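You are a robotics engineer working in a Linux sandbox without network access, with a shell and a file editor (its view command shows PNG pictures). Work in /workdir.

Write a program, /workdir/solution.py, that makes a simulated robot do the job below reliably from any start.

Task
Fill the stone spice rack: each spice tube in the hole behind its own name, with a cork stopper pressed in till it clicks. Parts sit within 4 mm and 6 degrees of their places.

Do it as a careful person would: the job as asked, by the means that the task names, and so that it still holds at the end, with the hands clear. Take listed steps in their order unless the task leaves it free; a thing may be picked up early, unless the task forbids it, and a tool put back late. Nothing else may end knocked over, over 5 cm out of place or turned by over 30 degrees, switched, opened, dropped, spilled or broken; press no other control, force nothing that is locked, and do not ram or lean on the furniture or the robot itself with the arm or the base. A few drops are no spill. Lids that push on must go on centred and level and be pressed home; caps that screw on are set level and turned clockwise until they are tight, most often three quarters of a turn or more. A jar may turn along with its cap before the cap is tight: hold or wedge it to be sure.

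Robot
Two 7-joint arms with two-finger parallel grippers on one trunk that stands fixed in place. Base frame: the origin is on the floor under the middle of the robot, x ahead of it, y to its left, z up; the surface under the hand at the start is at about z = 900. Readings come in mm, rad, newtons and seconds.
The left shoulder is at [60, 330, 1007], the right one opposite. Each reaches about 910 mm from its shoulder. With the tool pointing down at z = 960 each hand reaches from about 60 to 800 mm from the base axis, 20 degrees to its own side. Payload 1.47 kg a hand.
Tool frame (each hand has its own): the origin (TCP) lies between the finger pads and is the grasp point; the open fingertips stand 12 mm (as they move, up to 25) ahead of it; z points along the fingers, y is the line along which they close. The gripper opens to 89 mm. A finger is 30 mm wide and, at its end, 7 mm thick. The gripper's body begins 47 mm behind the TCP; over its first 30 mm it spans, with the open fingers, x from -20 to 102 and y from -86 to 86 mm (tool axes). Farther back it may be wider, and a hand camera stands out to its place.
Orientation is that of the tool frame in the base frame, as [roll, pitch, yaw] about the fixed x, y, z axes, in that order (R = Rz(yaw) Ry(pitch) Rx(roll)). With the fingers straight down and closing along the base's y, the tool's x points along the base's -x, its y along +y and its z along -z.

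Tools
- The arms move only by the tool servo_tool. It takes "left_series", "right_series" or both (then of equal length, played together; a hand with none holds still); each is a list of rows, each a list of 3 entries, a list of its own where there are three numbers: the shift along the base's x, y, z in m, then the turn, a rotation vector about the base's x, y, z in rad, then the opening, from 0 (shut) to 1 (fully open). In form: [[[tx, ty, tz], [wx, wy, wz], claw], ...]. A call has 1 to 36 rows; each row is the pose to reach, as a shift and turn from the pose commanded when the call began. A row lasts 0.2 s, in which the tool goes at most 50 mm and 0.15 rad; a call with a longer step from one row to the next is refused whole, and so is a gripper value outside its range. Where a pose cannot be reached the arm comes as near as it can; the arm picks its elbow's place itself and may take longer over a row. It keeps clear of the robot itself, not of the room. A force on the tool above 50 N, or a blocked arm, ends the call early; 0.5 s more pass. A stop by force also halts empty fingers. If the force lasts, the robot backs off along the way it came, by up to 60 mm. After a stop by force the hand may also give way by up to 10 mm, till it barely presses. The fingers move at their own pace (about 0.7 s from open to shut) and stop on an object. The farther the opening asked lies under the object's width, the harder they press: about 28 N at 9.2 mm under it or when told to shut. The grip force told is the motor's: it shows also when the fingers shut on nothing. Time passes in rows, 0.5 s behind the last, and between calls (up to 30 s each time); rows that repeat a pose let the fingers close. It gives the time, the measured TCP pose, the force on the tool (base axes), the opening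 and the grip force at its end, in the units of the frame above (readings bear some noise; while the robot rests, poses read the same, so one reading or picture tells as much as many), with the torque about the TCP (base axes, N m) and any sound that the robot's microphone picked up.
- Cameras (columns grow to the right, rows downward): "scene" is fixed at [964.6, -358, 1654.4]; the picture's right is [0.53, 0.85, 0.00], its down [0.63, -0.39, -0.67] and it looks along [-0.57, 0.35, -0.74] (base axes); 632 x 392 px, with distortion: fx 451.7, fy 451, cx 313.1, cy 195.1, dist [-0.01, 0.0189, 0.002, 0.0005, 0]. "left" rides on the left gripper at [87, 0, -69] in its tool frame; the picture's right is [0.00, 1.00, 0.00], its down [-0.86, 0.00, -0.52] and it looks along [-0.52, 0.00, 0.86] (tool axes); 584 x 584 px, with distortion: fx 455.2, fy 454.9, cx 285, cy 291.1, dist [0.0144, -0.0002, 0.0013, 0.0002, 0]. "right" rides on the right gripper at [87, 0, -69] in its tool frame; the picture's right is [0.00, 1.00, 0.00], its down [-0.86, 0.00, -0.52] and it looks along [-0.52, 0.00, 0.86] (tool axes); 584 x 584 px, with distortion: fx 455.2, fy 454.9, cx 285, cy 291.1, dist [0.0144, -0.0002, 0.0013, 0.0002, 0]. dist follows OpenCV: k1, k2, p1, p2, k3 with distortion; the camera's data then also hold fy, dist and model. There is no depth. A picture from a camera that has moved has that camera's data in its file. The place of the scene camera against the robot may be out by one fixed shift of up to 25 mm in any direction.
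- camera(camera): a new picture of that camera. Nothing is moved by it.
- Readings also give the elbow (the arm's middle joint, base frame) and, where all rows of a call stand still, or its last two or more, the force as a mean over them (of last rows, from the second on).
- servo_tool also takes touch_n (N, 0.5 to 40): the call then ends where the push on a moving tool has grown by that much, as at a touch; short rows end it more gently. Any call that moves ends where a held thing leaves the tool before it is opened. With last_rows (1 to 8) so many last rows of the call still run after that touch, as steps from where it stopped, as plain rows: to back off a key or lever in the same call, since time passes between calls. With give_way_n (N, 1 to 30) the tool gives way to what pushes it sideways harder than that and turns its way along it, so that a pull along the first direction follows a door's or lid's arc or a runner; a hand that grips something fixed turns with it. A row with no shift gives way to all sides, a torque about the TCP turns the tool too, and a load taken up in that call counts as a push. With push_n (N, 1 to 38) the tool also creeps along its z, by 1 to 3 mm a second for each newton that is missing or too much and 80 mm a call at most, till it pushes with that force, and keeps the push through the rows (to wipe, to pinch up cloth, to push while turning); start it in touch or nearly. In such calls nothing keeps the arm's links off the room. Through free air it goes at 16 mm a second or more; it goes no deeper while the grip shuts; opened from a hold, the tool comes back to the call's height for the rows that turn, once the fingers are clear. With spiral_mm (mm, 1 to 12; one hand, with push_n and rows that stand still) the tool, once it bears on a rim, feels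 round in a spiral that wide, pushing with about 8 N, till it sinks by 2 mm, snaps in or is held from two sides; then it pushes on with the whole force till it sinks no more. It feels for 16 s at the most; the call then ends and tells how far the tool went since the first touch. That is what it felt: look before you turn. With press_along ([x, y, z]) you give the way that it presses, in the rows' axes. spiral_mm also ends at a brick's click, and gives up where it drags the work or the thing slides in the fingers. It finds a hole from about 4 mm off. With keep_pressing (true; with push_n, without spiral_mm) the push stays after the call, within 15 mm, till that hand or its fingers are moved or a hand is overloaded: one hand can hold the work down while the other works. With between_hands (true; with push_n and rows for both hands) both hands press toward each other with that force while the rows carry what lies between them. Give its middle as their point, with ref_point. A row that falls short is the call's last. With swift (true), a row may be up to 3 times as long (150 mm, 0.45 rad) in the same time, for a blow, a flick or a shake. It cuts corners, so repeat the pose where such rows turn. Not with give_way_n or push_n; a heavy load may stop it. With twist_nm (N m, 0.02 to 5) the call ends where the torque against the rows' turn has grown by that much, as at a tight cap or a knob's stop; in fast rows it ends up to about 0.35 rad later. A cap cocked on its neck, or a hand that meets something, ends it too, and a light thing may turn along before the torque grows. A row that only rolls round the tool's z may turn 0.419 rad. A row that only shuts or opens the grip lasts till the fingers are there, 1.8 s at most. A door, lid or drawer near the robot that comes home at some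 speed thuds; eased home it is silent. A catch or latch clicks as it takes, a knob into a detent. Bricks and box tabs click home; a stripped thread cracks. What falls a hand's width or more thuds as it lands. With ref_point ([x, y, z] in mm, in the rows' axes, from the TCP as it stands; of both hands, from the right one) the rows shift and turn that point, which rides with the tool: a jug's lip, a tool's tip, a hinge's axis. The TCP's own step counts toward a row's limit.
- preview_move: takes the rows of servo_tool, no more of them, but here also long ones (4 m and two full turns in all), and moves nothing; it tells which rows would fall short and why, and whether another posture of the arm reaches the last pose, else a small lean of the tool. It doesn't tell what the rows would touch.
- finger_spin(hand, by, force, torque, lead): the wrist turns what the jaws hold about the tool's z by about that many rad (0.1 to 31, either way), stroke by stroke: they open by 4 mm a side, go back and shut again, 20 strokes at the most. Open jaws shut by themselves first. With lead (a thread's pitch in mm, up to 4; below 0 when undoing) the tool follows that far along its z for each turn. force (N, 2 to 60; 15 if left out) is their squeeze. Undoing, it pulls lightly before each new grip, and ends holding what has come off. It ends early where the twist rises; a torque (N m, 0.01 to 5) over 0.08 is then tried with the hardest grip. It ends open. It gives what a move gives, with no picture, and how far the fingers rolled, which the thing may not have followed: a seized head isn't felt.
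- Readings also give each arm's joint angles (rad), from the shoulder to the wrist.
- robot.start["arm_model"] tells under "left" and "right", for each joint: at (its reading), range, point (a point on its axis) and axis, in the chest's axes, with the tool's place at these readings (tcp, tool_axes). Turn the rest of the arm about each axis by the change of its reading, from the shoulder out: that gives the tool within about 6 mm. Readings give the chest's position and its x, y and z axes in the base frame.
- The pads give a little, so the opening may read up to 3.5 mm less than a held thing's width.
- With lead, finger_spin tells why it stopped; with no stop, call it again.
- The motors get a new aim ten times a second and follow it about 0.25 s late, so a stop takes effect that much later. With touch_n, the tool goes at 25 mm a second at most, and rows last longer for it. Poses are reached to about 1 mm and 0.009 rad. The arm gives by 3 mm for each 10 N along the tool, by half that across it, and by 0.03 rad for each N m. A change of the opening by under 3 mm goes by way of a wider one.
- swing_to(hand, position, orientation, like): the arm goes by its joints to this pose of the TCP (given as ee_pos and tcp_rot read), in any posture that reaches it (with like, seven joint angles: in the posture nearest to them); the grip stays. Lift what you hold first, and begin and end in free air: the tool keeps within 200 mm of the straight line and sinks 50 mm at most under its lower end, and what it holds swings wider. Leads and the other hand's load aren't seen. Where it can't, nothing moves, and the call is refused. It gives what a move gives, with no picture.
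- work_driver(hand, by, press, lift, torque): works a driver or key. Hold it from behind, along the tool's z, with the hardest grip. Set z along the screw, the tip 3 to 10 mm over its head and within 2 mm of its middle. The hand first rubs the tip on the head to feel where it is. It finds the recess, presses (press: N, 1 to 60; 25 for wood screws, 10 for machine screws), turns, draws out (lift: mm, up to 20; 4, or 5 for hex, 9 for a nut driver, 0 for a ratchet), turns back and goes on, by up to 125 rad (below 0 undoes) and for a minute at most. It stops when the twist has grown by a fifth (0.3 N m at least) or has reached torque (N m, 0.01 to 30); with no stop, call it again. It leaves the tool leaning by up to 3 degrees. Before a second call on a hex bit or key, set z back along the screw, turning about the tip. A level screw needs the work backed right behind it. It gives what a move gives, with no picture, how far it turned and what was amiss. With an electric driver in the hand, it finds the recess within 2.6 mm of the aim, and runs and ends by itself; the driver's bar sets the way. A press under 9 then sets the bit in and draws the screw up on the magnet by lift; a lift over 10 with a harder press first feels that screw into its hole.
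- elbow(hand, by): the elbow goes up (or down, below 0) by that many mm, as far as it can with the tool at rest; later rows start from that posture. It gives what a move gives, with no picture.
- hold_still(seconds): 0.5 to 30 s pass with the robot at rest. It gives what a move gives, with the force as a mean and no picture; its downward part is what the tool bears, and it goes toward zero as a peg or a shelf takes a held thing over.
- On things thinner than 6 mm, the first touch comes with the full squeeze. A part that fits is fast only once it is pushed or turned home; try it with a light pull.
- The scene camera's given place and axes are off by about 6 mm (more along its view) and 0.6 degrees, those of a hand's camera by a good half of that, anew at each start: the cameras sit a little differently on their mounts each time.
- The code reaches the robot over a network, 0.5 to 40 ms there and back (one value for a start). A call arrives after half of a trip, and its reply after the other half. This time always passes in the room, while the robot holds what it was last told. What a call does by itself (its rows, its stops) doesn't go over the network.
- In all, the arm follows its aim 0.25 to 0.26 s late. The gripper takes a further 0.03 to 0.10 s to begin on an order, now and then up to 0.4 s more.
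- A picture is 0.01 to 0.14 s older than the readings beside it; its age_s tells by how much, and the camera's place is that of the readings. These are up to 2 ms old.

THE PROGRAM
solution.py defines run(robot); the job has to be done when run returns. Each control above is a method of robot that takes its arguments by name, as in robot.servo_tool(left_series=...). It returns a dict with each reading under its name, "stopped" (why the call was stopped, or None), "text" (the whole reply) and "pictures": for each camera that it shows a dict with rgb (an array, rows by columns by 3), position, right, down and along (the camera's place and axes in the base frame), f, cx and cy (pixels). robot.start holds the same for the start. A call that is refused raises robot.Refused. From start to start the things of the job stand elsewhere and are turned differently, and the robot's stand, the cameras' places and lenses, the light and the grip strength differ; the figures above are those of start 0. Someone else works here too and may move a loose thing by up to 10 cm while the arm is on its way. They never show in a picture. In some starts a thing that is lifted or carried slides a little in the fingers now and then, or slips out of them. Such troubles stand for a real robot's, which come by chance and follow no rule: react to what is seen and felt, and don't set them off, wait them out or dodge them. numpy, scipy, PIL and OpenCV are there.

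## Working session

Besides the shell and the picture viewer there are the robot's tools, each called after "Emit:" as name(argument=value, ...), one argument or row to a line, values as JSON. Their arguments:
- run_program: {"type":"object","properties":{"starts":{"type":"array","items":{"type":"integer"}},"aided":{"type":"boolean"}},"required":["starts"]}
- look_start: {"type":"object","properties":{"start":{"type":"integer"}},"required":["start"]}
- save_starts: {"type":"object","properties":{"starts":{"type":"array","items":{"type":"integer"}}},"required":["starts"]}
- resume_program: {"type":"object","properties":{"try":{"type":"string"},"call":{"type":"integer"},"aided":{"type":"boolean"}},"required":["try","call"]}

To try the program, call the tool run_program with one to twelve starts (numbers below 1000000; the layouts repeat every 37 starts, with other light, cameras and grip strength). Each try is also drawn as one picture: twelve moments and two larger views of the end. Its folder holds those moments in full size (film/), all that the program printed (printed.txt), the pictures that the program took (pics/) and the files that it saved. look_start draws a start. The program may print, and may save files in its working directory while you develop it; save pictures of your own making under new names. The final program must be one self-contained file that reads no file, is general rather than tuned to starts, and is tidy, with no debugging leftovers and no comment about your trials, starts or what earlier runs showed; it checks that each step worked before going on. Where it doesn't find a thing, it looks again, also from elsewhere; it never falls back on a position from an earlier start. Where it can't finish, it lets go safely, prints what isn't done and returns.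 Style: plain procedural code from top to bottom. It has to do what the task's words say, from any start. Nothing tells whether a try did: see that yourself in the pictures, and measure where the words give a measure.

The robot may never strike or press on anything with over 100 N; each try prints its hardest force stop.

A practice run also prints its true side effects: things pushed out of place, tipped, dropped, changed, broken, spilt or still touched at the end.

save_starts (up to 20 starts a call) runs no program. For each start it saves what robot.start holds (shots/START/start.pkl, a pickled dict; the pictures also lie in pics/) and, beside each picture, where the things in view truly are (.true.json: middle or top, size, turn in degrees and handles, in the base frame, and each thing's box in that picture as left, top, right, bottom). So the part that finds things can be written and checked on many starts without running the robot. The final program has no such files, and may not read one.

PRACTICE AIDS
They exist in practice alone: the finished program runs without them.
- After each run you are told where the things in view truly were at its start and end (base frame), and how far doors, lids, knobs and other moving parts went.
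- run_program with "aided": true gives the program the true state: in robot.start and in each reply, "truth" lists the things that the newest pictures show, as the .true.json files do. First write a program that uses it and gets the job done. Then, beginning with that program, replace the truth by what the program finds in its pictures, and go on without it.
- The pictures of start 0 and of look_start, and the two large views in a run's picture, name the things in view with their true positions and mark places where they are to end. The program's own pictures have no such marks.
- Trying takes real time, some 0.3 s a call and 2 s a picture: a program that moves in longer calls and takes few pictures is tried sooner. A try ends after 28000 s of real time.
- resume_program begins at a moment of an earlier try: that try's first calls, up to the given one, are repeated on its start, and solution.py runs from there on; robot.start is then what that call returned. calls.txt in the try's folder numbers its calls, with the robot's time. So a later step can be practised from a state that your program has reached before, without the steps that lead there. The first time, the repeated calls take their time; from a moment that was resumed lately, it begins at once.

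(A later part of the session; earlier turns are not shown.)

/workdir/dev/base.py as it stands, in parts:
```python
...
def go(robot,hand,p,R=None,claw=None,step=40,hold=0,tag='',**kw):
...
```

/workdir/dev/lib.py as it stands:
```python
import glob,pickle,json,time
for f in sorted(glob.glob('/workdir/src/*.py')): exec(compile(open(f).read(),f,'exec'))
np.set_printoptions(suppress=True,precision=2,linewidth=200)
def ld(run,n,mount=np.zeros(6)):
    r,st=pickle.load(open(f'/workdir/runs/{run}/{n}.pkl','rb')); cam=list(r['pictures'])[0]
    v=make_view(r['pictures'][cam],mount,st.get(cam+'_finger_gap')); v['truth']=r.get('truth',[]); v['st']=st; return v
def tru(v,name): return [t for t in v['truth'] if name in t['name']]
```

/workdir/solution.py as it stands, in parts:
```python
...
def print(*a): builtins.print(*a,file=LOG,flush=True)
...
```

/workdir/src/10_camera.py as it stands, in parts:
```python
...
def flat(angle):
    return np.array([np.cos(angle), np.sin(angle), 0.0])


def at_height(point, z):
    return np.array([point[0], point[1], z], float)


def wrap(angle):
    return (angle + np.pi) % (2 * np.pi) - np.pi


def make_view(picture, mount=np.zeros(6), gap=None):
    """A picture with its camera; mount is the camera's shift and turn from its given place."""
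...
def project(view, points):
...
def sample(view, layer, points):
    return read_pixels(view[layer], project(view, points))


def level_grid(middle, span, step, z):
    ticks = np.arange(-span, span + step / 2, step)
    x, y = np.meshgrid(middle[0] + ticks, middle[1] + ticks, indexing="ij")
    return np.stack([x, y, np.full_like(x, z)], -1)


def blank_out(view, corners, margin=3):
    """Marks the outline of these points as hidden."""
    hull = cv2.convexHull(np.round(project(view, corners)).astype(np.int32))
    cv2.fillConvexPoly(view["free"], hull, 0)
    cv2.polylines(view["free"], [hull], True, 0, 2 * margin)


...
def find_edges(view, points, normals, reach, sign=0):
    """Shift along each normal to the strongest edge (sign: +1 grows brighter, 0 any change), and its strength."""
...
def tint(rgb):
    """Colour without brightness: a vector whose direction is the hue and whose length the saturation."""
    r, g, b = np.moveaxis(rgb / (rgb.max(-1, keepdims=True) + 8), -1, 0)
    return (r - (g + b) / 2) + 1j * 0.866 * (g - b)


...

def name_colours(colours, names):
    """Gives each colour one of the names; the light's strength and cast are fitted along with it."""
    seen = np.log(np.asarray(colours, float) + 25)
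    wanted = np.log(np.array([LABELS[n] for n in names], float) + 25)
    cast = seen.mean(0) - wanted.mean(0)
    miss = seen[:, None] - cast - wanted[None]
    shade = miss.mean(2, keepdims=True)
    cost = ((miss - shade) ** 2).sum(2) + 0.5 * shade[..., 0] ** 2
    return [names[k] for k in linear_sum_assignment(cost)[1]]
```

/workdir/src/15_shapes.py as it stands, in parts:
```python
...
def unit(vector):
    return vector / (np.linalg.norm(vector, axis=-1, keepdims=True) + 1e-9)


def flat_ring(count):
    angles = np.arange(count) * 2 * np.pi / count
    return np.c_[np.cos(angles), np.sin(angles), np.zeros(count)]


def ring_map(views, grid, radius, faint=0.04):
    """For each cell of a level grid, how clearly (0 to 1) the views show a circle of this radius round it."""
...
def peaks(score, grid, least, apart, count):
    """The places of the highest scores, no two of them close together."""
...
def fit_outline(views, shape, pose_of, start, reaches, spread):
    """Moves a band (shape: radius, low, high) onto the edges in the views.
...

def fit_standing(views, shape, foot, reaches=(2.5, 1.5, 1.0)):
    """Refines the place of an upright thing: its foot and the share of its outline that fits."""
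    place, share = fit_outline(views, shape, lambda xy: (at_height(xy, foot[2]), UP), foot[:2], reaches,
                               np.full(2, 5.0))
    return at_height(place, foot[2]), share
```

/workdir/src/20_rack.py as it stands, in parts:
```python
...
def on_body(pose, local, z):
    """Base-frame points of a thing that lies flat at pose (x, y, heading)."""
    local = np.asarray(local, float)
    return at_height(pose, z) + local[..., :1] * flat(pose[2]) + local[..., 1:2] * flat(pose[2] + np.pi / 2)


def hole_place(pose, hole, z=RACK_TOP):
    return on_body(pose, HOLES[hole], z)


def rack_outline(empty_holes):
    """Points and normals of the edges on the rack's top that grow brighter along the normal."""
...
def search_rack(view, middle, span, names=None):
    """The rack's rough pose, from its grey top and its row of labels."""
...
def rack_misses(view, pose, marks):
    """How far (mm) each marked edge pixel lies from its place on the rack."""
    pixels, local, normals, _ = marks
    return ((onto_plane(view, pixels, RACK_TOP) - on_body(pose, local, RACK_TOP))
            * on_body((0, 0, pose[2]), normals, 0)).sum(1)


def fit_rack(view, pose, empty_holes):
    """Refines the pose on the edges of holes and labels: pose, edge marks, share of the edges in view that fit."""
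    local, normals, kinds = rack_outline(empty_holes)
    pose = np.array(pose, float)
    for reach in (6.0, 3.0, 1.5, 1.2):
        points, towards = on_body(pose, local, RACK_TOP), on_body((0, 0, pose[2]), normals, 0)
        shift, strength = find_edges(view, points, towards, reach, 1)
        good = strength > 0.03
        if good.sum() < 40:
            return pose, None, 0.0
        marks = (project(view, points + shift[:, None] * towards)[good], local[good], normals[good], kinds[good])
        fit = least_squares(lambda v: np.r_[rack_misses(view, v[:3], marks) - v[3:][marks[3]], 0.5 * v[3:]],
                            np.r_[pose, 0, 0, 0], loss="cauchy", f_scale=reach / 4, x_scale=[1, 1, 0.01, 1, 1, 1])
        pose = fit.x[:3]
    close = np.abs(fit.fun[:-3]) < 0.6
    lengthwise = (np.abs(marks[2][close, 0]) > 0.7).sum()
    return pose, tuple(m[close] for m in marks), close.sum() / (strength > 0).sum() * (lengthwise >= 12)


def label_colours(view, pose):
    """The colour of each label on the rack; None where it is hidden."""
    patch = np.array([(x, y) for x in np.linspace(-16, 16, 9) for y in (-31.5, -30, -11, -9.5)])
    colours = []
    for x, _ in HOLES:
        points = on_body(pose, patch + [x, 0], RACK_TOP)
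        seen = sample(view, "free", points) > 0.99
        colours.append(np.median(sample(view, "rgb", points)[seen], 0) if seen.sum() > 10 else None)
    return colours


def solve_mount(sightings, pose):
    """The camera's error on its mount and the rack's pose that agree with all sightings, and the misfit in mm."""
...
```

View /workdir/dev/v.jpg

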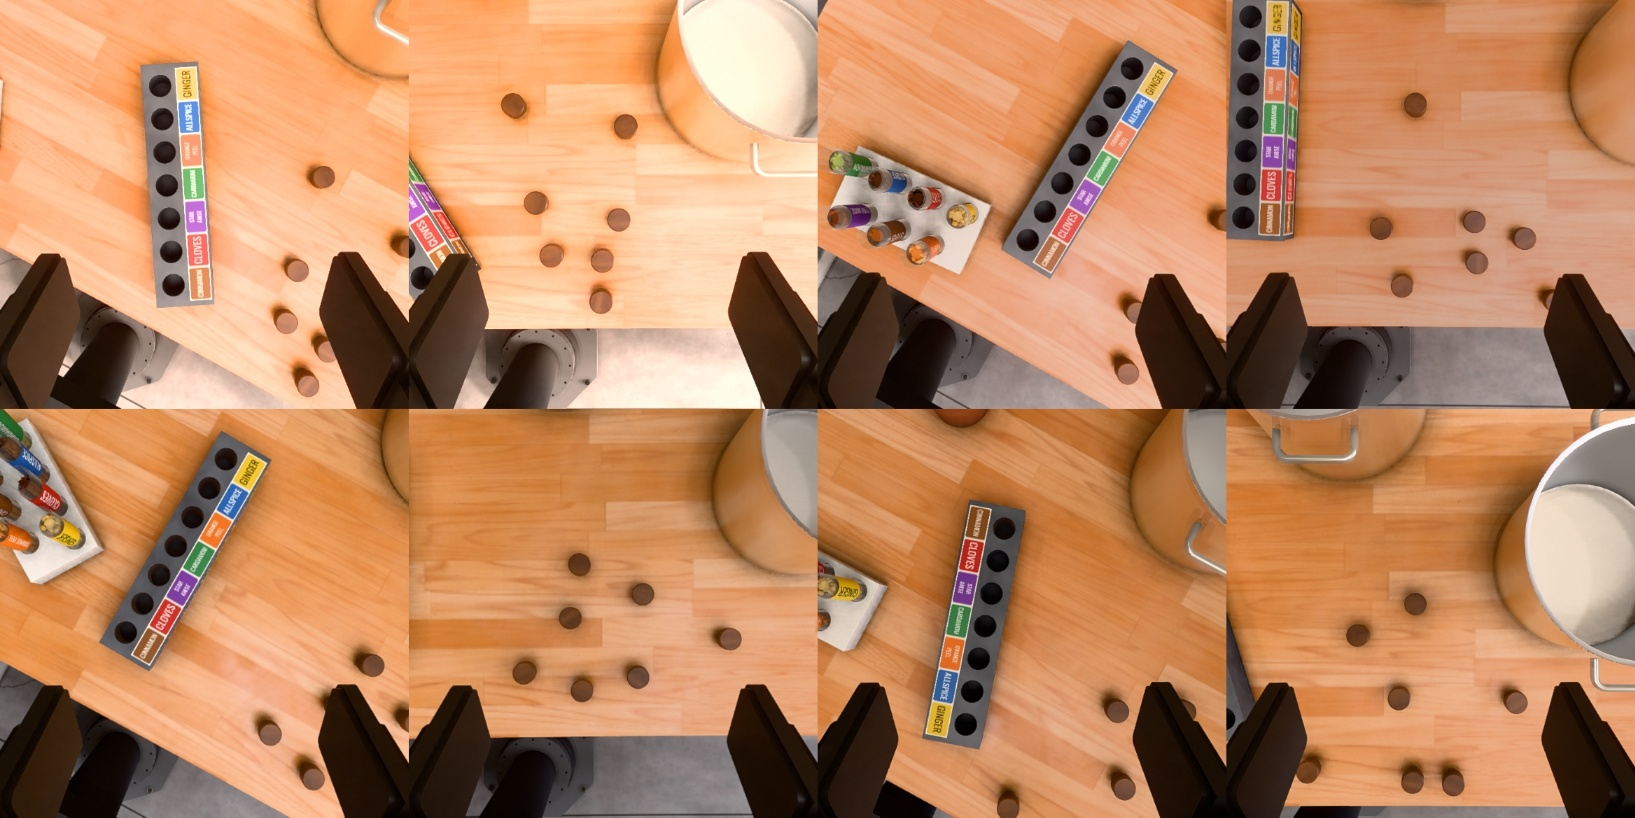

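```bash
cd /workdir; cat > dev/t8.py <<'E'
exec(open('/workdir/dev/lib.py').read())
M=pickle.load(open('/workdir/dev/mounts.pkl','rb'))
for s in [1,27,0,8]:
    V=[ld(f'007_start{s}',f'right_{n}',M[s,'right']) for n in ['s0','s1']]
    g=level_grid([750,-300],400,2.0,900); out=[]
    for r in (105,110,115,120,125):
        a=ring_map(V,g,r)
        for z in (1020,1035,1050,1065):
            sc=(a+ring_map(V,g+UP*(z-900),r))/2; P=peaks(sc,g,0.02,200,4)
            f=lambda sc:[(round(float(sc[tuple(np.round((p-g[0,0])[:2]/2).astype(int))]),2),p[:2].astype(int).tolist()) for p in P]
            out.append((float(sc.max()),r,z,f(sc),[x[0] for x in f(a)]))
    for o in sorted(out)[::-1][:3]: print(s,o)
E
python dev/t8.py
```

```text
1 (0.340864896774292, 115, 1035, [(0.34, [776, -454]), (0.2, [546, 60]), (0.16, [1004, -126]), (0.15, [372, -150])], [0.37, 0.21, 0.32, 0.12])
1 (0.3284953236579895, 120, 1035, [(0.33, [778, -460]), (0.2, [566, 74]), (0.15, [1008, -128]), (0.15, [368, -146])], [0.38, 0.24, 0.31, 0.12])
1 (0.322382390499115, 120, 1050, [(0.32, [776, -452]), (0.2, [538, 56]), (0.15, [1008, -128]), (0.15, [392, -148])], [0.34, 0.26, 0.31, 0.16])
27 (0.3881176710128784, 120, 1050, [(0.39, [766, -558]), (0.17, [998, -246]), (0.15, [388, -144]), (0.14, [726, 100])], [0.51, 0.34, 0.18, 0.11])
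27 (0.3858773708343506, 115, 1035, [(0.39, [768, -562]), (0.18, [994, -242]), (0.16, [376, -152]), (0.16, [778, 100])], [0.5, 0.35, 0.16, 0.2])
27 (0.3774479627609253, 120, 1035, [(0.38, [772, -566]), (0.17, [998, -246]), (0.16, [370, -152]), (0.14, [726, 100])], [0.48, 0.34, 0.13, 0.11])
0 (0.6067416667938232, 115, 1035, [(0.61, [672, -504]), (0.43, [910, -176]), (0.2, [550, 84]), (0.17, [872, -380])], [0.57, 0.53, 0.2, 0.13])
0 (0.6026970744132996, 115, 1050, [(0.6, [674, -498]), (0.4, [900, -176]), (0.2, [550, 84]), (0.16, [612, -126])], [0.54, 0.42, 0.2, 0.16])
0 (0.5792285799980164, 120, 1050, [(0.58, [672, -504]), (0.4, [906, -176]), (0.19, [550, 92]), (0.14, [870, -374])], [0.52, 0.46, 0.22, 0.1])
8 (0.31788691878318787, 125, 1020, [(0.32, [724, 92]), (0.23, [772, -612]), (0.15, [360, -150]), (0.14, [478, 54])], [0.31, 0.45, 0.09, 0.07])
8 (0.3164973556995392, 125, 1035, [(0.32, [724, 92]), (0.23, [772, -612]), (0.15, [366, -154]), (0.14, [480, 58])], [0.31, 0.45, 0.09, 0.08])
8 (0.3162888288497925, 110, 1020, [(0.32, [710, 76]), (0.25, [766, -596]), (0.16, [378, 66]), (0.14, [766, -200])], [0.26, 0.49, 0.18, 0.12])
```

```bash
cd /workdir; cat > src/00_head.py <<'E'
"""Fills the stone spice rack: each tube into the hole behind its name, then a cork pressed into each tube.

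Lengths are in mm, angles in rad, places in the robot's base frame. The hands work leaning away from
the robot with their cameras on top: that gives them more reach, and the cameras look straight down.
A hand's attitude is a heading (the way it points, seen from above) and a tilt (from straight down).
"""
import itertools

import cv2
import numpy as np
from scipy.ndimage import gaussian_filter1d
from scipy.optimize import least_squares, linear_sum_assignment
from scipy.spatial.transform import Rotation

UP = np.array([0.0, 0.0, 1.0])
TABLE = 900.0

# The rack, in its own frame.
LABELS = {"cinnamon": (150, 90, 35), "cloves": (220, 40, 35), "star anise": (125, 60, 160),
          "cardamom": (55, 140, 75), "orange peel": (245, 125, 45), "allspice": (50, 110, 190),
          "ginger": (245, 205, 70)}
RACK_HALF = np.array([157.5, 37.5])
RACK_TOP = TABLE + 38
PITCH = 43.0
HOLES = np.array([(PITCH * k, 14.2) for k in range(-3, 4)])
HOLE_RADIUS = 14.3
HOLE_FLOOR = TABLE + 8
STRIP = (-34.8, -6.1)
LABEL_HALF = 20.0

# The parts. band: radius, lower and upper height of what shows best (a tube's label, a cork's head).
# grip: the height at which the tool's axis crosses the part's; ahead: how far that lies ahead of the TCP.
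# seat: the height of the part's foot when it is in place. open, loose: finger gaps to take it and to let go.
TUBE = {"radius": 13.5, "height": 110.0, "band": (13.6, 41.5, 86.0), "grip": 88.0, "ahead": 7.0,
        "seat": HOLE_FLOOR, "open": 36.0, "loose": 33.0}
CORK = {"radius": 15.0, "height": 27.0, "band": (15.0, 13.0, 27.0), "grip": 20.5, "ahead": 15.5,
        "seat": HOLE_FLOOR + 97, "open": 42.0, "loose": 36.0}
TALLEST = CORK["seat"] + CORK["height"]
POT_RADIUS, POT_TOP, POT_HANDLE = 118.0, TABLE + 150, 45.0

# The robot.
SHOULDERS = {"left": np.array([60.0, 330.0, 1007.0]), "right": np.array([60.0, -330.0, 1007.0])}
WRIST_BEHIND, WRIST_ASIDE, ARM_SPAN = 247.0, 76.0, 632.0
FULL_GAP = 89.0
CAMERA_AT = np.array([87.0, 0.0, -69.0])
CAMERA_AXES = np.array([[0, -0.8556, -0.5176], [1, 0, 0], [0, -0.5176, 0.8556]])
LOOK_TILT = np.radians(31)
HAND_BOXES = [((-28, -55, -80), (28, 55, -47)), ((-38, -55, -160), (38, 55, -80)),
              ((-60, -40, -125), (-28, 40, -85)), ((28, -30, -110), (110, 30, -58)),
              ((-48, -48, -300), (48, 48, -160))]
FREE_HEIGHT = TABLE + 190
CARRY_HEIGHT = TABLE + 240
TILTS = np.radians([0, 8, 16, 24, 31, 37, 43, 49, 55, 60])
HEADINGS = np.radians(np.arange(-150, 151, 4))


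class Setback(Exception):
    """A step did not work out; the program looks again and goes on from what it finds."""


def finger_boxes(gap):
    """One finger with its links as boxes in the tool frame."""
    inner, tip = gap / 2, np.sqrt(55.0 ** 2 - (gap / 2 - 9) ** 2) - 29.9
    return [((-15, inner, tip - 8), (15, inner + 7, tip)),
            ((-16, inner, tip - 48), (16, inner + 13.5, tip - 8)),
            ((-19, inner, tip - 62), (19, inner + 32, tip - 42)),
            ((-12, inner + 10, tip - 85), (12, 60 + 0.6 * inner, tip - 55))]
E
cat > src/30_motion.py <<'E'
# ---------------------------------------------------------------- moving


def tool_axes(heading, tilt):
    x = np.cos(tilt) * flat(heading) + np.sin(tilt) * UP
    z = np.sin(tilt) * flat(heading) - np.cos(tilt) * UP
    return np.stack([x, np.cross(z, x), z], 1)


def attitude(axes):
    """Heading and tilt of these tool axes."""
    return np.arctan2(axes[0, 1], -axes[1, 1]), np.arctan2(axes[2, 0], -axes[2, 2])


def bearing(hand, place):
    return np.arctan2(place[1] - SHOULDERS[hand][1], place[0] - SHOULDERS[hand][0])


def stretch(hand, place, pointing):
    """How far the arm has to span for a TCP at this place with the fingers pointing this way."""
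    to_wrist = place - WRIST_BEHIND * pointing - SHOULDERS[hand]
    along = (to_wrist * pointing).sum(-1)
    return np.hypot(along, np.sqrt(np.maximum((to_wrist ** 2).sum(-1) - along ** 2, 0)) - WRIST_ASIDE)


def within_reach(hand, place, axes):
    """The place, drawn toward the shoulder as far as the arm's span requires."""
    for _ in range(200):
        if stretch(hand, place, axes[:, 2]) <= ARM_SPAN:
            break
        place = place - 3 * flat(bearing(hand, place - WRIST_BEHIND * axes[:, 2]))
    return place


def order(job, control, **arguments):
    reply = getattr(job["robot"], control)(**arguments)
    job["now"].update(reply)
    log_reply(job, control, arguments, reply)
    return reply


def hand_pose(job, hand):
    return (np.array(job["now"][hand + "_ee_pos"], float),
            Rotation.from_euler("xyz", job["now"][hand + "_tcp_rot"]).as_matrix())


def finger_gap(job, hand):
    return job["now"][hand + "_finger_gap"]


def play(job, hand, shifts, turns, **options):
    rows = [[(shift / 1000).tolist(), turn.tolist(), job["gap"][hand] / FULL_GAP] for shift, turn in zip(shifts, turns)]
    reply = order(job, "servo_tool", **{hand + "_series": rows}, **options)
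    job["clicked"] |= "snap" in reply["text"] or "click" in reply["text"]
    return reply


def stay(job, hand, rows=1, **options):
    return play(job, hand, np.zeros((rows, 3)), np.zeros((rows, 3)), **options)


def set_gap(job, hand, gap):
    job["gap"][hand] = gap
    stay(job, hand)


def move(job, hand, path, axes=None, step=45.0, settle=1, **options):
    """Takes the TCP along the path while it turns to the axes (if given). Tells whether it got through unstopped."""
    place, now = hand_pose(job, hand)
    corners = np.vstack([place, path])
    distances = np.r_[0, np.cumsum(np.linalg.norm(np.diff(corners, axis=0), axis=1) + 1e-6)]
    first, last = np.array(attitude(now)), np.array(attitude(now if axes is None else axes))
    count = int(max(distances[-1] / step, np.linalg.norm(last - first) / 0.125)) + 1
    shares = np.minimum(np.arange(1, count + settle + 1) / count, 1)
    places = np.stack([np.interp(shares * distances[-1], distances, line) for line in corners.T], 1)
    for rows in np.array_split(np.arange(len(shares)), len(shares) // 24 + 1):
        place, now = hand_pose(job, hand)
        turns = [Rotation.from_matrix(tool_axes(*(first + share * (last - first))) @ now.T).as_rotvec()
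                 for share in shares[rows]]
        if play(job, hand, places[rows] - place, np.array(turns) * (axes is not None), **options)["stopped"]:
            return False
    return True


def is_at(job, hand, place, axes, slack):
    now_place, now_axes = hand_pose(job, hand)
    return (np.linalg.norm(now_place - place) < slack
            and Rotation.from_matrix(now_axes @ axes.T).magnitude() < 0.01 * slack)


def check_hold(job, hand):
    """Raises a setback if the hand has lost what it held."""
    held = job["held"][hand]
    if held and finger_gap(job, hand) < 2 * held["part"]["radius"] - 6:
        job["held"][hand] = None
        forget(job, held["thing"])
        raise Setback("a part slipped out of the fingers")


def reach(job, hand, path, axes, slack=3.0, **options):
    """Moves through free air and makes sure that the hand gets there with its load."""
    path = np.atleast_2d(path)
    for _ in range(3):
        move(job, hand, path, axes, **options)
        check_hold(job, hand)
        if is_at(job, hand, path[-1], axes, slack):
            return
        if np.linalg.norm(job["now"][hand + "_ft_force"]) > 4:
            break
        path = path[min(np.argmin(np.linalg.norm(path - hand_pose(job, hand)[0], axis=1)) + 1, len(path) - 1):]
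    raise Setback(f"the {hand} hand was held up on its way")


def way_up(hand, place, axes, height):
    """The path from a place straight up to a height; it bends toward the shoulder where the arm's reach ends."""
    return np.array([within_reach(hand, at_height(place, z), axes)
                     for z in np.linspace(place[2], max(height, place[2]), 9)])


def safe_height(job, hand):
    held = job["held"][hand]
    return CARRY_HEIGHT if held and held["part"] is TUBE else FREE_HEIGHT


def rise(job, hand):
    place, axes = hand_pose(job, hand)
    if place[2] < safe_height(job, hand) - 3:
        move(job, hand, way_up(hand, place, axes, safe_height(job, hand))[1:], step=25, settle=0)
        check_hold(job, hand)


def travel(job, hand, place, axes):
    """Goes to a pose above everything that stands on the table, with the other hand out of the way."""
    other = "left" if hand == "right" else "right"
    if job["working"] == other:
        park(job, other)
    job["working"] = hand
    rise(job, hand)
    reach(job, hand, within_reach(hand, at_height(place, max(place[2], safe_height(job, hand))), axes), axes, 5.0)
    raise_elbow(job, hand)


def raise_elbow(job, hand):
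    """Brings the elbow back over the line from shoulder to wrist when it has swung out."""
    place, axes = hand_pose(job, hand)
    sideways = flat(bearing(hand, place - WRIST_BEHIND * axes[:, 2]) + np.pi / 2)
    if abs((job["now"][hand + "_elbow"] - SHOULDERS[hand]) @ sideways) > 110:
        order(job, "elbow", hand=hand, by=150)


def parking_place(hand):
    return SHOULDERS[hand] * [1, 0.95, 1] + [380, 0, 210]


def park(job, hand):
    job["working"] = None
    rise(job, hand)
    move(job, hand, parking_place(hand), tool_axes(0, LOOK_TILT), settle=0)


def unfold(job, hand):
    """Swings the arm to its parking place, elbow up and camera on top."""
    order(job, "swing_to", hand=hand, position=parking_place(hand).tolist(), like=[0, -0.7, 0, 2.1, 0, 1.4, 0],
          orientation=Rotation.from_matrix(tool_axes(0, LOOK_TILT)).as_euler("xyz").tolist())
    raise_elbow(job, hand)
E
cat > src/40_seeing.py <<'E'
# ---------------------------------------------------------------- finding the things


def standing(job, part=None):
    """The tubes and corks whose place is known, other than those in a hand."""
    held = [id(grip["thing"]) for grip in job["held"].values() if grip]
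    return [thing for thing in job["things"] if id(thing) not in held and part in (None, thing["part"])]


def loose(job, part):
    return [thing for thing in standing(job, part) if thing["hole"] is None]


def in_hole(job, part, hole):
    return next((thing for thing in standing(job, part) if thing["hole"] == hole), None)


def forget(job, thing):
    job["things"] = [other for other in job["things"] if other is not thing]


def set_rack(job, pose):
    job["rack"] = pose
    for thing in standing(job):
        if thing["hole"] is not None:
            thing["foot"] = hole_place(pose, thing["hole"], thing["part"]["seat"])


def look(job, hand):
    picture = job["robot"].camera(camera=hand)["pictures"][hand]
    log_picture(job, hand, picture)
    return make_view(picture, job["mount"][hand], finger_gap(job, hand))


def look_at(job, hand, point, distance, turn=0.0, tilt=LOOK_TILT):
    """A picture with this point in its middle, as far as the arm reaches."""
    axes = tool_axes(bearing(hand, point) + turn, tilt)
    travel(job, hand, point - axes @ (CAMERA_AT + distance * CAMERA_AXES[:, 2]), axes)
    stay(job, hand)
    return look(job, hand)


def without(view, job, things, rack=False):
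    """The view with these things, what the hands hold and, if asked, the rack marked as hidden."""
    view = {**view, "free": view["free"].copy()}
    rods = [(thing["part"], thing["foot"], UP) for thing in things]
    rods += [(held["part"], *held_pose(job, hand)) for hand, held in job["held"].items() if held]
    for part, foot, axis in rods:
        ring = (part["radius"] + 1) * flat_ring(12)
        blank_out(view, np.vstack([foot + ring, foot + ring + part["height"] * axis]))
    if rack:
        corners = RACK_HALF * [(1, 1), (1, -1), (-1, 1), (-1, -1)]
        blank_out(view, np.vstack([on_body(job["rack"], corners, z) for z in (TABLE, RACK_TOP)]))
    return view


def racked(job):
    return [thing for thing in standing(job) if thing["hole"] is not None]


def empty_holes(job):
    return [hole for hole in range(7) if not in_hole(job, TUBE, hole)]


def labels_agree(view, pose, names):
    """Whether the labels in view fit their names better than those of their neighbours."""
    colours = label_colours(view, pose)
    shown = [k for k in range(7) if colours[k] is not None]
    misfit = [np.mean([min(colour_gap(colours[k], LABELS[names[k + shift]]), 1.0) if 0 <= k + shift < 7 else 0.5
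                       for k in shown] or [0]) for shift in (0, -2, -1, 1, 2)]
    return np.argmin(misfit) == 0


def check_rack(job, view, trust=0.0):
    """Refines the rack's pose if the view shows the rack where it was; gives the edge marks, or None."""
    view = without(view, job, standing(job, TUBE))
    pose, marks, share = fit_rack(view, job["rack"], empty_holes(job), trust)
    log("check_rack", pose - job["rack"], round(share, 2), 0 if marks is None else len(marks[0]))
    if share < 0.65 or not labels_agree(view, pose, job["names"]):
        return None
    set_rack(job, pose)
    return marks


def find_rack(job, hand):
    """Looks for the rack from high up, from several places if need be; reads its labels the first time."""
    middle = at_height(job["rack"] if job["names"] else (600, 0), RACK_TOP)
    for shift in ((0, 0), (0, 130), (0, -130), (130, 0), (-100, 0), (0, 260), (0, -260)):
        view = look_at(job, hand, middle + at_height(shift, 0), 410)
        rough = search_rack(without(view, job, []), middle + at_height(shift, 0), 200, job["names"])
        best = (0.65, None, None)
        for slip in (0, 1, -1, 2, -2):
            pose = rough + PITCH * slip * flat(rough[2])
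            tubes = [{**thing, "foot": hole_place(pose, thing["hole"], thing["part"]["seat"])} for thing in racked(job)]
            clear = without(view, job, tubes)
            pose, _, share = fit_rack(clear, pose, empty_holes(job))
            colours = label_colours(clear, pose)
            names = job["names"] or (all(c is not None for c in colours) and name_colours(colours, list(LABELS)))
            log("find_rack", slip, pose, round(share, 2), names)
            if share > best[0] and names and labels_agree(clear, pose, names):
                best = (share, pose, names)
        if best[2]:
            job["names"] = best[2]
            set_rack(job, best[1])
            log_truth(job, "rack", best[1])
            return
    raise Setback("the rack is not to be seen")


def calibrate(job, hand):
    """Works out how the hand's camera sits on its mount from pictures of the rack taken in several attitudes."""
    stations = [(0, 380, 0.0, 31), (0, 260, 0.8, 35), (90, 260, 0.3, 43), (-90, 260, -0.2, 20), (0, 260, -0.8, 35),
                (30, 300, -0.4, 45)]
    sightings = []
    for along, distance, turn, tilt in stations * 4:
        before = job["rack"]
        view = look_at(job, hand, on_body(before, (along, 0), RACK_TOP), distance, turn, np.radians(tilt))
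        marks = check_rack(job, view)
        if marks is not None:
            sightings.append((view, marks))
        else:
            find_rack(job, hand)
        if np.linalg.norm((job["rack"] - before) * [1, 1, 150]) > 14:
            sightings = []
        if len(sightings) >= len(stations):
            mount, pose, misfit = solve_mount(sightings, job["rack"])
            log("mount", hand, mount[:3], np.degrees(mount[3:]), round(misfit, 2))
            if misfit < 0.7:
                job["mount"][hand] = mount
                set_rack(job, pose)
                log_truth(job, "rack", pose)
                return
            sightings.pop(0)
    raise Setback(f"the {hand} camera could not be checked against the rack")


def tube_colour(views, foot, others):
    """The colour of a tube's label, or None if no view shows its outside."""
    radius, low, high = TUBE["band"]
    seen = []
    for view in views:
        spokes = np.tile(flat_ring(36), (7, 1))
        points = foot + radius * spokes + np.repeat(np.linspace(low + 10, high - 10, 7), 36)[:, None] * UP
        rays = unit(view["at"] - points)
        shown = ((rays * spokes).sum(1) > 0.08) & (sample(view, "free", points) > 0.99)
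        for other in others:
            for z in np.linspace(low, high, 6) + other[2]:
                crossing = points + rays * ((z - points[:, 2]) / rays[:, 2])[:, None]
                shown &= (z < points[:, 2]) | (np.linalg.norm((crossing - other)[:, :2], axis=1) > radius + 2)
        seen += list(sample(view, "rgb", points[shown]))
    return np.median(seen, 0) if len(seen) > 25 else None


def spot_tubes(views, middle, span):
    """The feet of upright tubes that at least two of the views agree on, the clearest first."""
    found = []
    grid = level_grid(middle, span, 1.25, HOLE_FLOOR + TUBE["band"][2] - 4)
    for top in peaks(ring_map(views, grid, TUBE["band"][0]), grid, 0.25, 24, 24):
        foot, share = fit_standing(views, TUBE["band"], at_height(top, HOLE_FLOOR - 4), (4.0, 2.5, 1.5), rise=4.0)
        shares = sorted(fit_standing([view], TUBE["band"], foot, (1.5,))[1] for view in views)
        log("spot_tube", foot, round(share, 2), np.round(shares, 2))
        if share > 0.42 and shares[-2] > 0.4 and all(np.linalg.norm(foot - other) > 22 for _, other in found):
            found.append((share, at_height(foot, HOLE_FLOOR if foot[2] > TABLE + 4 else TABLE)))
    return [foot for _, foot in sorted(found, key=lambda pair: -pair[0])]


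def find_tubes(job):
    """Finds the tubes that are not in the rack yet and tells them apart by their labels."""
    names = [name for name in job["names"] if all(thing.get("name") != name for thing in racked(job))]
    middle = np.mean([thing["foot"] for thing in loose(job, TUBE)] or [(550, 250, 0)], 0)
    views = []
    for shift in ((0, 30), (-60, -70), (70, -40), (-80, 40), (40, -150), (130, 40), (-120, -120), (0, -280)):
        view = look_at(job, "left", at_height(middle[:2] + shift, TABLE), 400)
        views = views[-2:] + [without(view, job, racked(job), rack=True)]
        feet = spot_tubes(views, middle, 280)[:len(names)] if len(views) > 1 else []
        colours = [tube_colour(views, foot, [other for other in feet if other is not foot]) for foot in feet]
        if len(feet) == len(names) and all(colour is not None for colour in colours):
            job["things"] = racked(job) + loose(job, CORK)
            for name, foot, colour in zip(name_colours(colours, names), feet, colours):
                job["things"].append({"part": TUBE, "name": name, "foot": foot, "hole": None, "colour": colour})
                log_truth(job, name + " tube", foot, colour)
            return
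        middle = np.mean(feet, 0) if feet else middle
    raise Setback("not all tubes are to be seen")


def spot_corks(job, view, middle, span):
    """The feet of the corks that stand on the table round this point."""
    view = without(view, job, standing(job, TUBE) + racked(job), rack=True)
    grid = level_grid(middle, span, 1.25, TABLE + CORK["height"])
    found = []
    for top in peaks(ring_map([view], grid, CORK["radius"]), grid, 0.45, 26, 14):
        foot, share = fit_standing([view], CORK["band"], at_height(top, TABLE))
        colour = tint(np.median(sample(view, "rgb", top + 8 * flat_ring(12)), 0))
        log("spot_cork", foot, round(share, 2), round(abs(colour), 2), round(np.angle(colour), 2))
        if share > 0.4 and abs(colour) > 0.12 and -0.2 < np.angle(colour) < 0.8:
            found.append(foot)
    return found


def note_corks(job, view, middle, span):
    """Brings the list of corks up to date with what this view shows."""
    feet = spot_corks(job, view, middle, span)
    clear = without(view, job, standing(job, TUBE) + racked(job), rack=True)
    for cork in loose(job, CORK):
        rim = cork["foot"] + CORK["height"] * UP + CORK["radius"] * flat_ring(12)
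        if any(np.linalg.norm(foot - cork["foot"]) < 25 for foot in feet):
            cork["foot"] = feet.pop(int(np.argmin([np.linalg.norm(foot - cork["foot"]) for foot in feet])))
        elif np.abs(rim - middle)[:, :2].max() < span and sample(clear, "free", rim).min() > 0.99:
            forget(job, cork)
    job["things"] += [{"part": CORK, "foot": foot, "hole": None} for foot in feet]


def note_pots(job, views):
    """Notes big round things, so that the hands keep away from them."""
    grid = level_grid((700, -200), 520, 2.5, TABLE)
    clear = [without(view, job, standing(job), rack=True) for view in views]
    for middle in peaks(ring_map(clear, grid, POT_RADIUS), grid, 0.28, 2 * POT_RADIUS, 3):
        near = [np.linalg.norm(middle - thing["foot"]) < POT_RADIUS for thing in standing(job)]
        if not any(near) and all(np.linalg.norm(middle - pot) > POT_RADIUS for pot in job["pots"]):
            job["pots"].append(middle)
            log("pot", middle)


def find_corks(job):
    """Looks over the table until it has found a cork for each tube that lacks one."""
    wanted = sum(not in_hole(job, CORK, hole) for hole in range(7))
    views = []
    for spot in ((600, -290), (470, -270), (600, -60), (700, -330), (480, -430), (480, -60), (560, 170)):
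        views.append(look_at(job, "right" if spot[1] < 0 else "left", at_height(spot, TABLE), 440))
        note_corks(job, views[-1], at_height(spot, TABLE), 340)
        if len(views) > 1 and len(loose(job, CORK)) >= wanted:
            break
    note_pots(job, views)
    for cork in loose(job, CORK):
        log_truth(job, "cork", cork["foot"])
    if not loose(job, CORK):
        raise Setback("no cork is to be seen")


def held_pose(job, hand):
    """Foot and axis of what the hand holds."""
    place, axes = hand_pose(job, hand)
    return place + axes @ job["held"][hand]["foot"], axes @ job["held"][hand]["axis"]


def see_held(job, hand, view):
    """Measures how the part lies between the fingers, in case it has slid or turned."""
    held = job["held"][hand]
    part, (place, axes), (foot, axis) = held["part"], hand_pose(job, hand), held_pose(job, hand)
    ahead = np.cross(axis, axes[:, 1])

    def pose_of(slide):
        leaning = axis * np.cos(slide[3]) + ahead * np.sin(slide[3])
        return foot + slide[:3] @ [ahead, axes[:, 1], axis] + part["grip"] * (axis - leaning), leaning

    def fit_from(start):
        return fit_outline([view], part["band"], pose_of, np.array(start), (2.0, 1.0, 0.6), np.array([2, 0.5, 2, 0.03]))

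    slide, share = fit_from((0.0, 0, 0, 0))
    log("see_held", slide[:3], round(np.degrees(slide[3]), 1), round(share, 2))
    if share < 0.7:
        others = [fit_from((forward, 0, down, lean)) for forward in (0.0, -4, 4) for down in (4, 0, -4, -8, -13)
                  for lean in (0, -0.1, 0.1, -0.2, 0.2)]
        slide, share = max([(slide, share + 0.08)] + others, key=lambda fit: fit[1])
        log("see_held again", slide[:3], round(np.degrees(slide[3]), 1), round(share, 2))
    if share > 0.5:
        foot, axis = pose_of(slide)
        held["foot"], held["axis"] = (foot - place) @ axes, unit(axis @ axes * [1, 0, 1])
E
cat > src/50_planning.py <<'E'
# ---------------------------------------------------------------- choosing how to hold the hand


def box_points(low, high, spacing):
    """Points on the faces of a box."""
    lines = [np.linspace(a, b, int((b - a) / spacing) + 2) for a, b in zip(low, high)]
    points = np.array(list(itertools.product(*lines)))
    return points[((points == low) | (points == high)).any(1)]


def hand_points(gap):
    finger = np.vstack([box_points(low, high, 7) for low, high in finger_boxes(gap)])
    return np.vstack([finger, finger * [1, -1, 1]] + [box_points(low, high, 14) for low, high in HAND_BOXES])


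def obstacles(job, *left_out):
    """What stands on the table as upright cylinders: x, y, radius, top."""
    things = [thing for thing in standing(job) if all(thing is not other for other in left_out)]
    posts = [(*thing["foot"][:2], thing["part"]["radius"], thing["foot"][2] + thing["part"]["height"])
             for thing in things]
    posts += [(*on_body(job["rack"], (x, 0), 0)[:2], 41.5, RACK_TOP) for x in np.linspace(-140, 140, 9)]
    return np.array(posts + [(*socket[:2], 50, TABLE + 30) for socket in job["sockets"]])


def clearance(points, place, headings, posts):
    """For each heading, the least distance to the posts of points that are given relative to a place at heading 0."""
    heights, spokes = points[:, 2] + place[2], points[:, 0] + 1j * points[:, 1]
    least = np.full(len(headings), 50.0)
    for x, y, radius, top in posts:
        offset = complex(x - place[0], y - place[1])
        near = (heights < top + 15) & (np.abs(np.abs(spokes) - abs(offset)) < radius + 15)
        if near.any():
            aside = np.abs(spokes[near] - offset * np.exp(-1j * headings)[:, None]) - radius
            least = np.minimum(least, np.maximum(aside, heights[near] - top).min(1))
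    return least


def foot_in_tool(part, tilt):
    """Where the foot of an upright part lies in the tool frame when it is gripped at this tilt."""
    return np.array([-part["grip"] * np.sin(tilt), 0, part["ahead"] + part["grip"] * np.cos(tilt)])


def heading_costs(job, hand, foot, grip, tilt, points, posts):
    """How awkward each heading is for a hand that has a part's foot here (grip: that foot in the tool frame)."""
    level = tool_axes(0, tilt)
    axes = np.array([tool_axes(heading, tilt) for heading in HEADINGS])
    places, pointing = foot - axes @ grip, axes[:, :, 2]
    points = (points - grip) @ level.T
    room = clearance(points, foot, HEADINGS, posts)
    pots = [(*pot[:2], POT_RADIUS + POT_HANDLE, POT_TOP) for pot in job["pots"]]
    span = np.maximum(stretch(hand, places, pointing), stretch(hand, places + 45 * UP, pointing))
    wrists = places - WRIST_BEHIND * pointing
    twist = np.abs(wrap(HEADINGS - bearing(hand, wrists.T)))
    outward = np.abs(wrists[:, 1]) - max(abs(SHOULDERS[hand][1]) + 70, abs(foot[1]) + 40)
    folded = 330 - np.linalg.norm((wrists - SHOULDERS[hand]) * [1, 1, 0.7], axis=1)
    cost = (4 * np.maximum(1 - room / 9, 0) ** 2 + (np.maximum(span - 585, 0) / 40) ** 2
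            + (twist / 1.5) ** 2 * (0.5 + 2 * np.sin(tilt) ** 2) + (np.maximum(outward, 0) / 30) ** 2
            + (np.maximum(folded, 0) / 50) ** 2
            + (np.maximum(12 - clearance(points, foot, HEADINGS, pots), 0) / 12) ** 2)
    for place, heading in job["balked"]:
        cost += 3 * (np.linalg.norm(place - foot) < 20) * np.exp(-((HEADINGS - heading) / 0.25) ** 2)
    return np.where((room > 1.5) & (span < ARM_SPAN) & (twist < 2.3) & (outward < 80), cost, np.inf)


def grip_costs(job, hand, part, foot, gap, posts):
    """The cost of each tilt (rows) and heading (columns) for a grip on a part that stands here."""
    points = hand_points(gap)
    return np.array([heading_costs(job, hand, foot, foot_in_tool(part, tilt), tilt, points, posts) for tilt in TILTS])


def best_carry(take, put):
    """Cost, tilt and taking heading of the best way between two grips; the tilt stays the same on the way."""
    total = take.min(1) + put.min(1) + ((TILTS - np.radians(27)) / np.radians(20)) ** 2
    return total.min(), TILTS[total.argmin()], HEADINGS[take[total.argmin()].argmin()]


def taking_costs(job, hand, thing):
    return grip_costs(job, hand, thing["part"], thing["foot"], thing["part"]["open"], obstacles(job, thing))


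def seating_costs(job, hand, part, hole, *left_out):
    posts = obstacles(job, in_hole(job, TUBE, hole), *left_out)
    return grip_costs(job, hand, part, hole_place(job["rack"], hole, part["seat"]), part["loose"], posts)


def next_hole(job, part):
    """The open hole to fill next: the row is filled from the end that leaves the hands the most room."""
    holes = [hole for hole in range(7) if not in_hole(job, part, hole) and (part is TUBE or in_hole(job, TUBE, hole))]
    totals = []
    for sequence in (holes, holes[::-1]):
        sketch, total = {**job, "things": list(job["things"])}, 0
        for hole in sequence:
            costs = {hand: seating_costs(sketch, hand, part, hole) for hand in SHOULDERS}
            total += min(20, *(best_carry(0 * TILTS[:, None], costs[hand])[0]
                               + 4 * ((hand == "left") != (part is TUBE)) for hand in SHOULDERS))
            sketch["things"].append({"part": part, "hole": hole, "foot": hole_place(job["rack"], hole, part["seat"])})
        totals.append((total, sequence[0]))
    log("next_hole", totals)
    return min(totals)[1]


def free_spots(job, *left_out):
    """Places on the table, among the things on it and well clear of them; those between the hands come first."""
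    posts = np.vstack([obstacles(job, *left_out)] + [(*pot[:2], POT_RADIUS + POT_HANDLE, 0) for pot in job["pots"]])
    job["extent"] = cv2.convexHull(np.float32(np.vstack([job["extent"], obstacles(job)[:, :2]])))[:, 0]
    grid = level_grid((560, 0), 400, 20, TABLE).reshape(-1, 3)
    grid = grid[[cv2.pointPolygonTest(job["extent"], (x, y), True) > -15 for x, y, _ in grid]]
    room = (np.linalg.norm(grid[:, None, :2] - posts[:, :2], axis=2) - posts[:, 2]).min(1)
    farthest = np.max([np.linalg.norm(grid - shoulder, axis=1) for shoulder in SHOULDERS.values()], 0)
    return peaks(np.where(room > 30, np.minimum(room, 75) - 0.2 * farthest, -np.inf), grid, -1e3, 70, 5)


def plan_step(job, things, hole):
    """How to get one of the things on toward the hole: thing, hand, tilt, heading and a spot on the table or None.

    The way leads over a spot on the table where the hand that takes the thing can't seat it well with that grip.
    """
    part = things[0]["part"]
    seating = {hand: seating_costs(job, hand, part, hole) for hand in SHOULDERS}
    taking = [(thing, hand, taking_costs(job, hand, thing)) for thing in things for hand in SHOULDERS]
    plans = [(*best_carry(take, seating[hand]), thing, hand, None) for thing, hand, take in taking]
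    if min(plan[0] for plan in plans) > 6:
        thing, hand, take = min(taking, key=lambda option: option[2].min())
        for spot in free_spots(job, thing):
            there = {side: grip_costs(job, side, part, spot, part["open"], obstacles(job, thing)) for side in SHOULDERS}
            onward = min(best_carry(there[side], seating[side])[0] for side in SHOULDERS)
            cost, tilt, heading = best_carry(take, there[hand])
            plans.append((cost + onward + 4, tilt, heading, thing, hand, spot))
    cost, tilt, heading, thing, hand, spot = min(plans, key=lambda plan: plan[0])
    log("plan", hole, thing.get("name"), hand, round(cost, 1), np.degrees([tilt, heading]), spot)
    if not np.isfinite(cost):
        raise Setback("no hand can get there")
    return thing, hand, tilt, heading, spot


def held_tilt(job, hand):
    """The tilt at which the held part is upright."""
    return np.arctan2(job["held"][hand]["axis"][0], -job["held"][hand]["axis"][2])


def putting_heading(job, hand, foot, posts):
    """The best heading to bring the held part's foot down here with a clear way in, or None."""
    held, tilt = job["held"][hand], held_tilt(job, hand)
    points = hand_points(held["part"]["loose"])
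    costs = heading_costs(job, hand, foot, held["foot"], tilt, points, posts)
    ring = held["part"]["radius"] * flat_ring(16)
    for k in np.argsort(costs)[:np.isfinite(costs).sum()]:
        axes = tool_axes(HEADINGS[k], tilt)
        body = np.vstack([points @ axes.T, axes @ held["foot"] + ring])
        path = way_up(hand, foot - axes @ held["foot"] + 45 * UP, axes, safe_height(job, hand))
        if all(clearance(body, place, np.zeros(1), posts)[0] > 1.5 for place in path):
            log("putting", round(costs[k], 1), np.degrees([tilt, HEADINGS[k]]))
            return HEADINGS[k]
    return None
E
python - <<'E'
s=open('/workdir/src/15_shapes.py').read()
s=s[:s.index('def fit_standing')]+'''def fit_standing(views, shape, foot, reaches=(2.5, 1.5, 1.0), rise=0.01):
    """Refines the foot of an upright thing (rise: how unsure its height is); also gives the share that fits."""
    return fit_outline(views, shape, lambda place: (place, UP), foot, reaches, np.array([5.0, 5.0, rise]))
'''
open('/workdir/src/15_shapes.py','w').write(s)
s=open('/workdir/src/10_camera.py').read()
s=s[:s.index('def name_colours')]+'''def colour_gap(seen, wanted, cast=0.0):
    """How much two colours differ; their brightness counts for less than their hue."""
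    miss = np.log(np.asarray(seen, float) + 25) - np.log(np.asarray(wanted, float) + 25) - cast
    shade = miss.mean(-1, keepdims=True)
    return ((miss - shade) ** 2).sum(-1) + 0.5 * shade[..., 0] ** 2


def name_colours(colours, names):
    """Gives each colour one of the names; the light's strength and cast are fitted along with it."""
    seen, wanted = np.asarray(colours, float), np.array([LABELS[name] for name in names], float)
    cast = np.log(seen + 25).mean(0) - np.log(wanted + 25).mean(0)
    return [names[k] for k in linear_sum_assignment(colour_gap(seen[:, None], wanted[None], cast))[1]]
'''
open('/workdir/src/10_camera.py','w').write(s)
s=open('/workdir/src/20_rack.py').read()
a=s.index('def fit_rack'); b=s.index('def label_colours')
s=s[:a]+'''def fit_rack(view, start, empty_holes, trust=0.0):
    """Refines the pose on the edges of holes and labels: pose, edge marks, share of the edges in view that fit.

    With trust, the pose is held toward the one given, so that a small piece of the rack is enough.
    """
    local, normals, kinds = rack_outline(empty_holes)
    pose = np.array(start, float)
    for reach in (2.0, 1.2) if trust else (6.0, 3.0, 1.5, 1.2):
        points, towards = on_body(pose, local, RACK_TOP), on_body((0, 0, pose[2]), normals, 0)
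        shift, strength = find_edges(view, points, towards, reach, 1)
        good = strength > 0.03
        if good.sum() < (8 if trust else 40):
            return pose, None, 0.0
        marks = (project(view, points + shift[:, None] * towards)[good], local[good], normals[good], kinds[good])
        fit = least_squares(lambda v: np.r_[rack_misses(view, v[:3], marks) - v[3:][marks[3]], 0.5 * v[3:],
                                            trust * (v[:3] - start) * [1, 1, 300]],
                            np.r_[pose, 0, 0, 0], loss="cauchy", f_scale=reach / 4, x_scale=[1, 1, 0.01, 1, 1, 1])
        pose = fit.x[:3]
    close = np.abs(fit.fun[:-6]) < 0.6
    lengthwise = (np.abs(marks[2][close, 0]) > 0.7).sum()
    return pose, tuple(m[close] for m in marks), close.sum() / (strength > 0).sum() * (trust > 0 or lengthwise >= 12)


'''+s[b:]
open('/workdir/src/20_rack.py','w').write(s)
E
```

```text
(no output)
```

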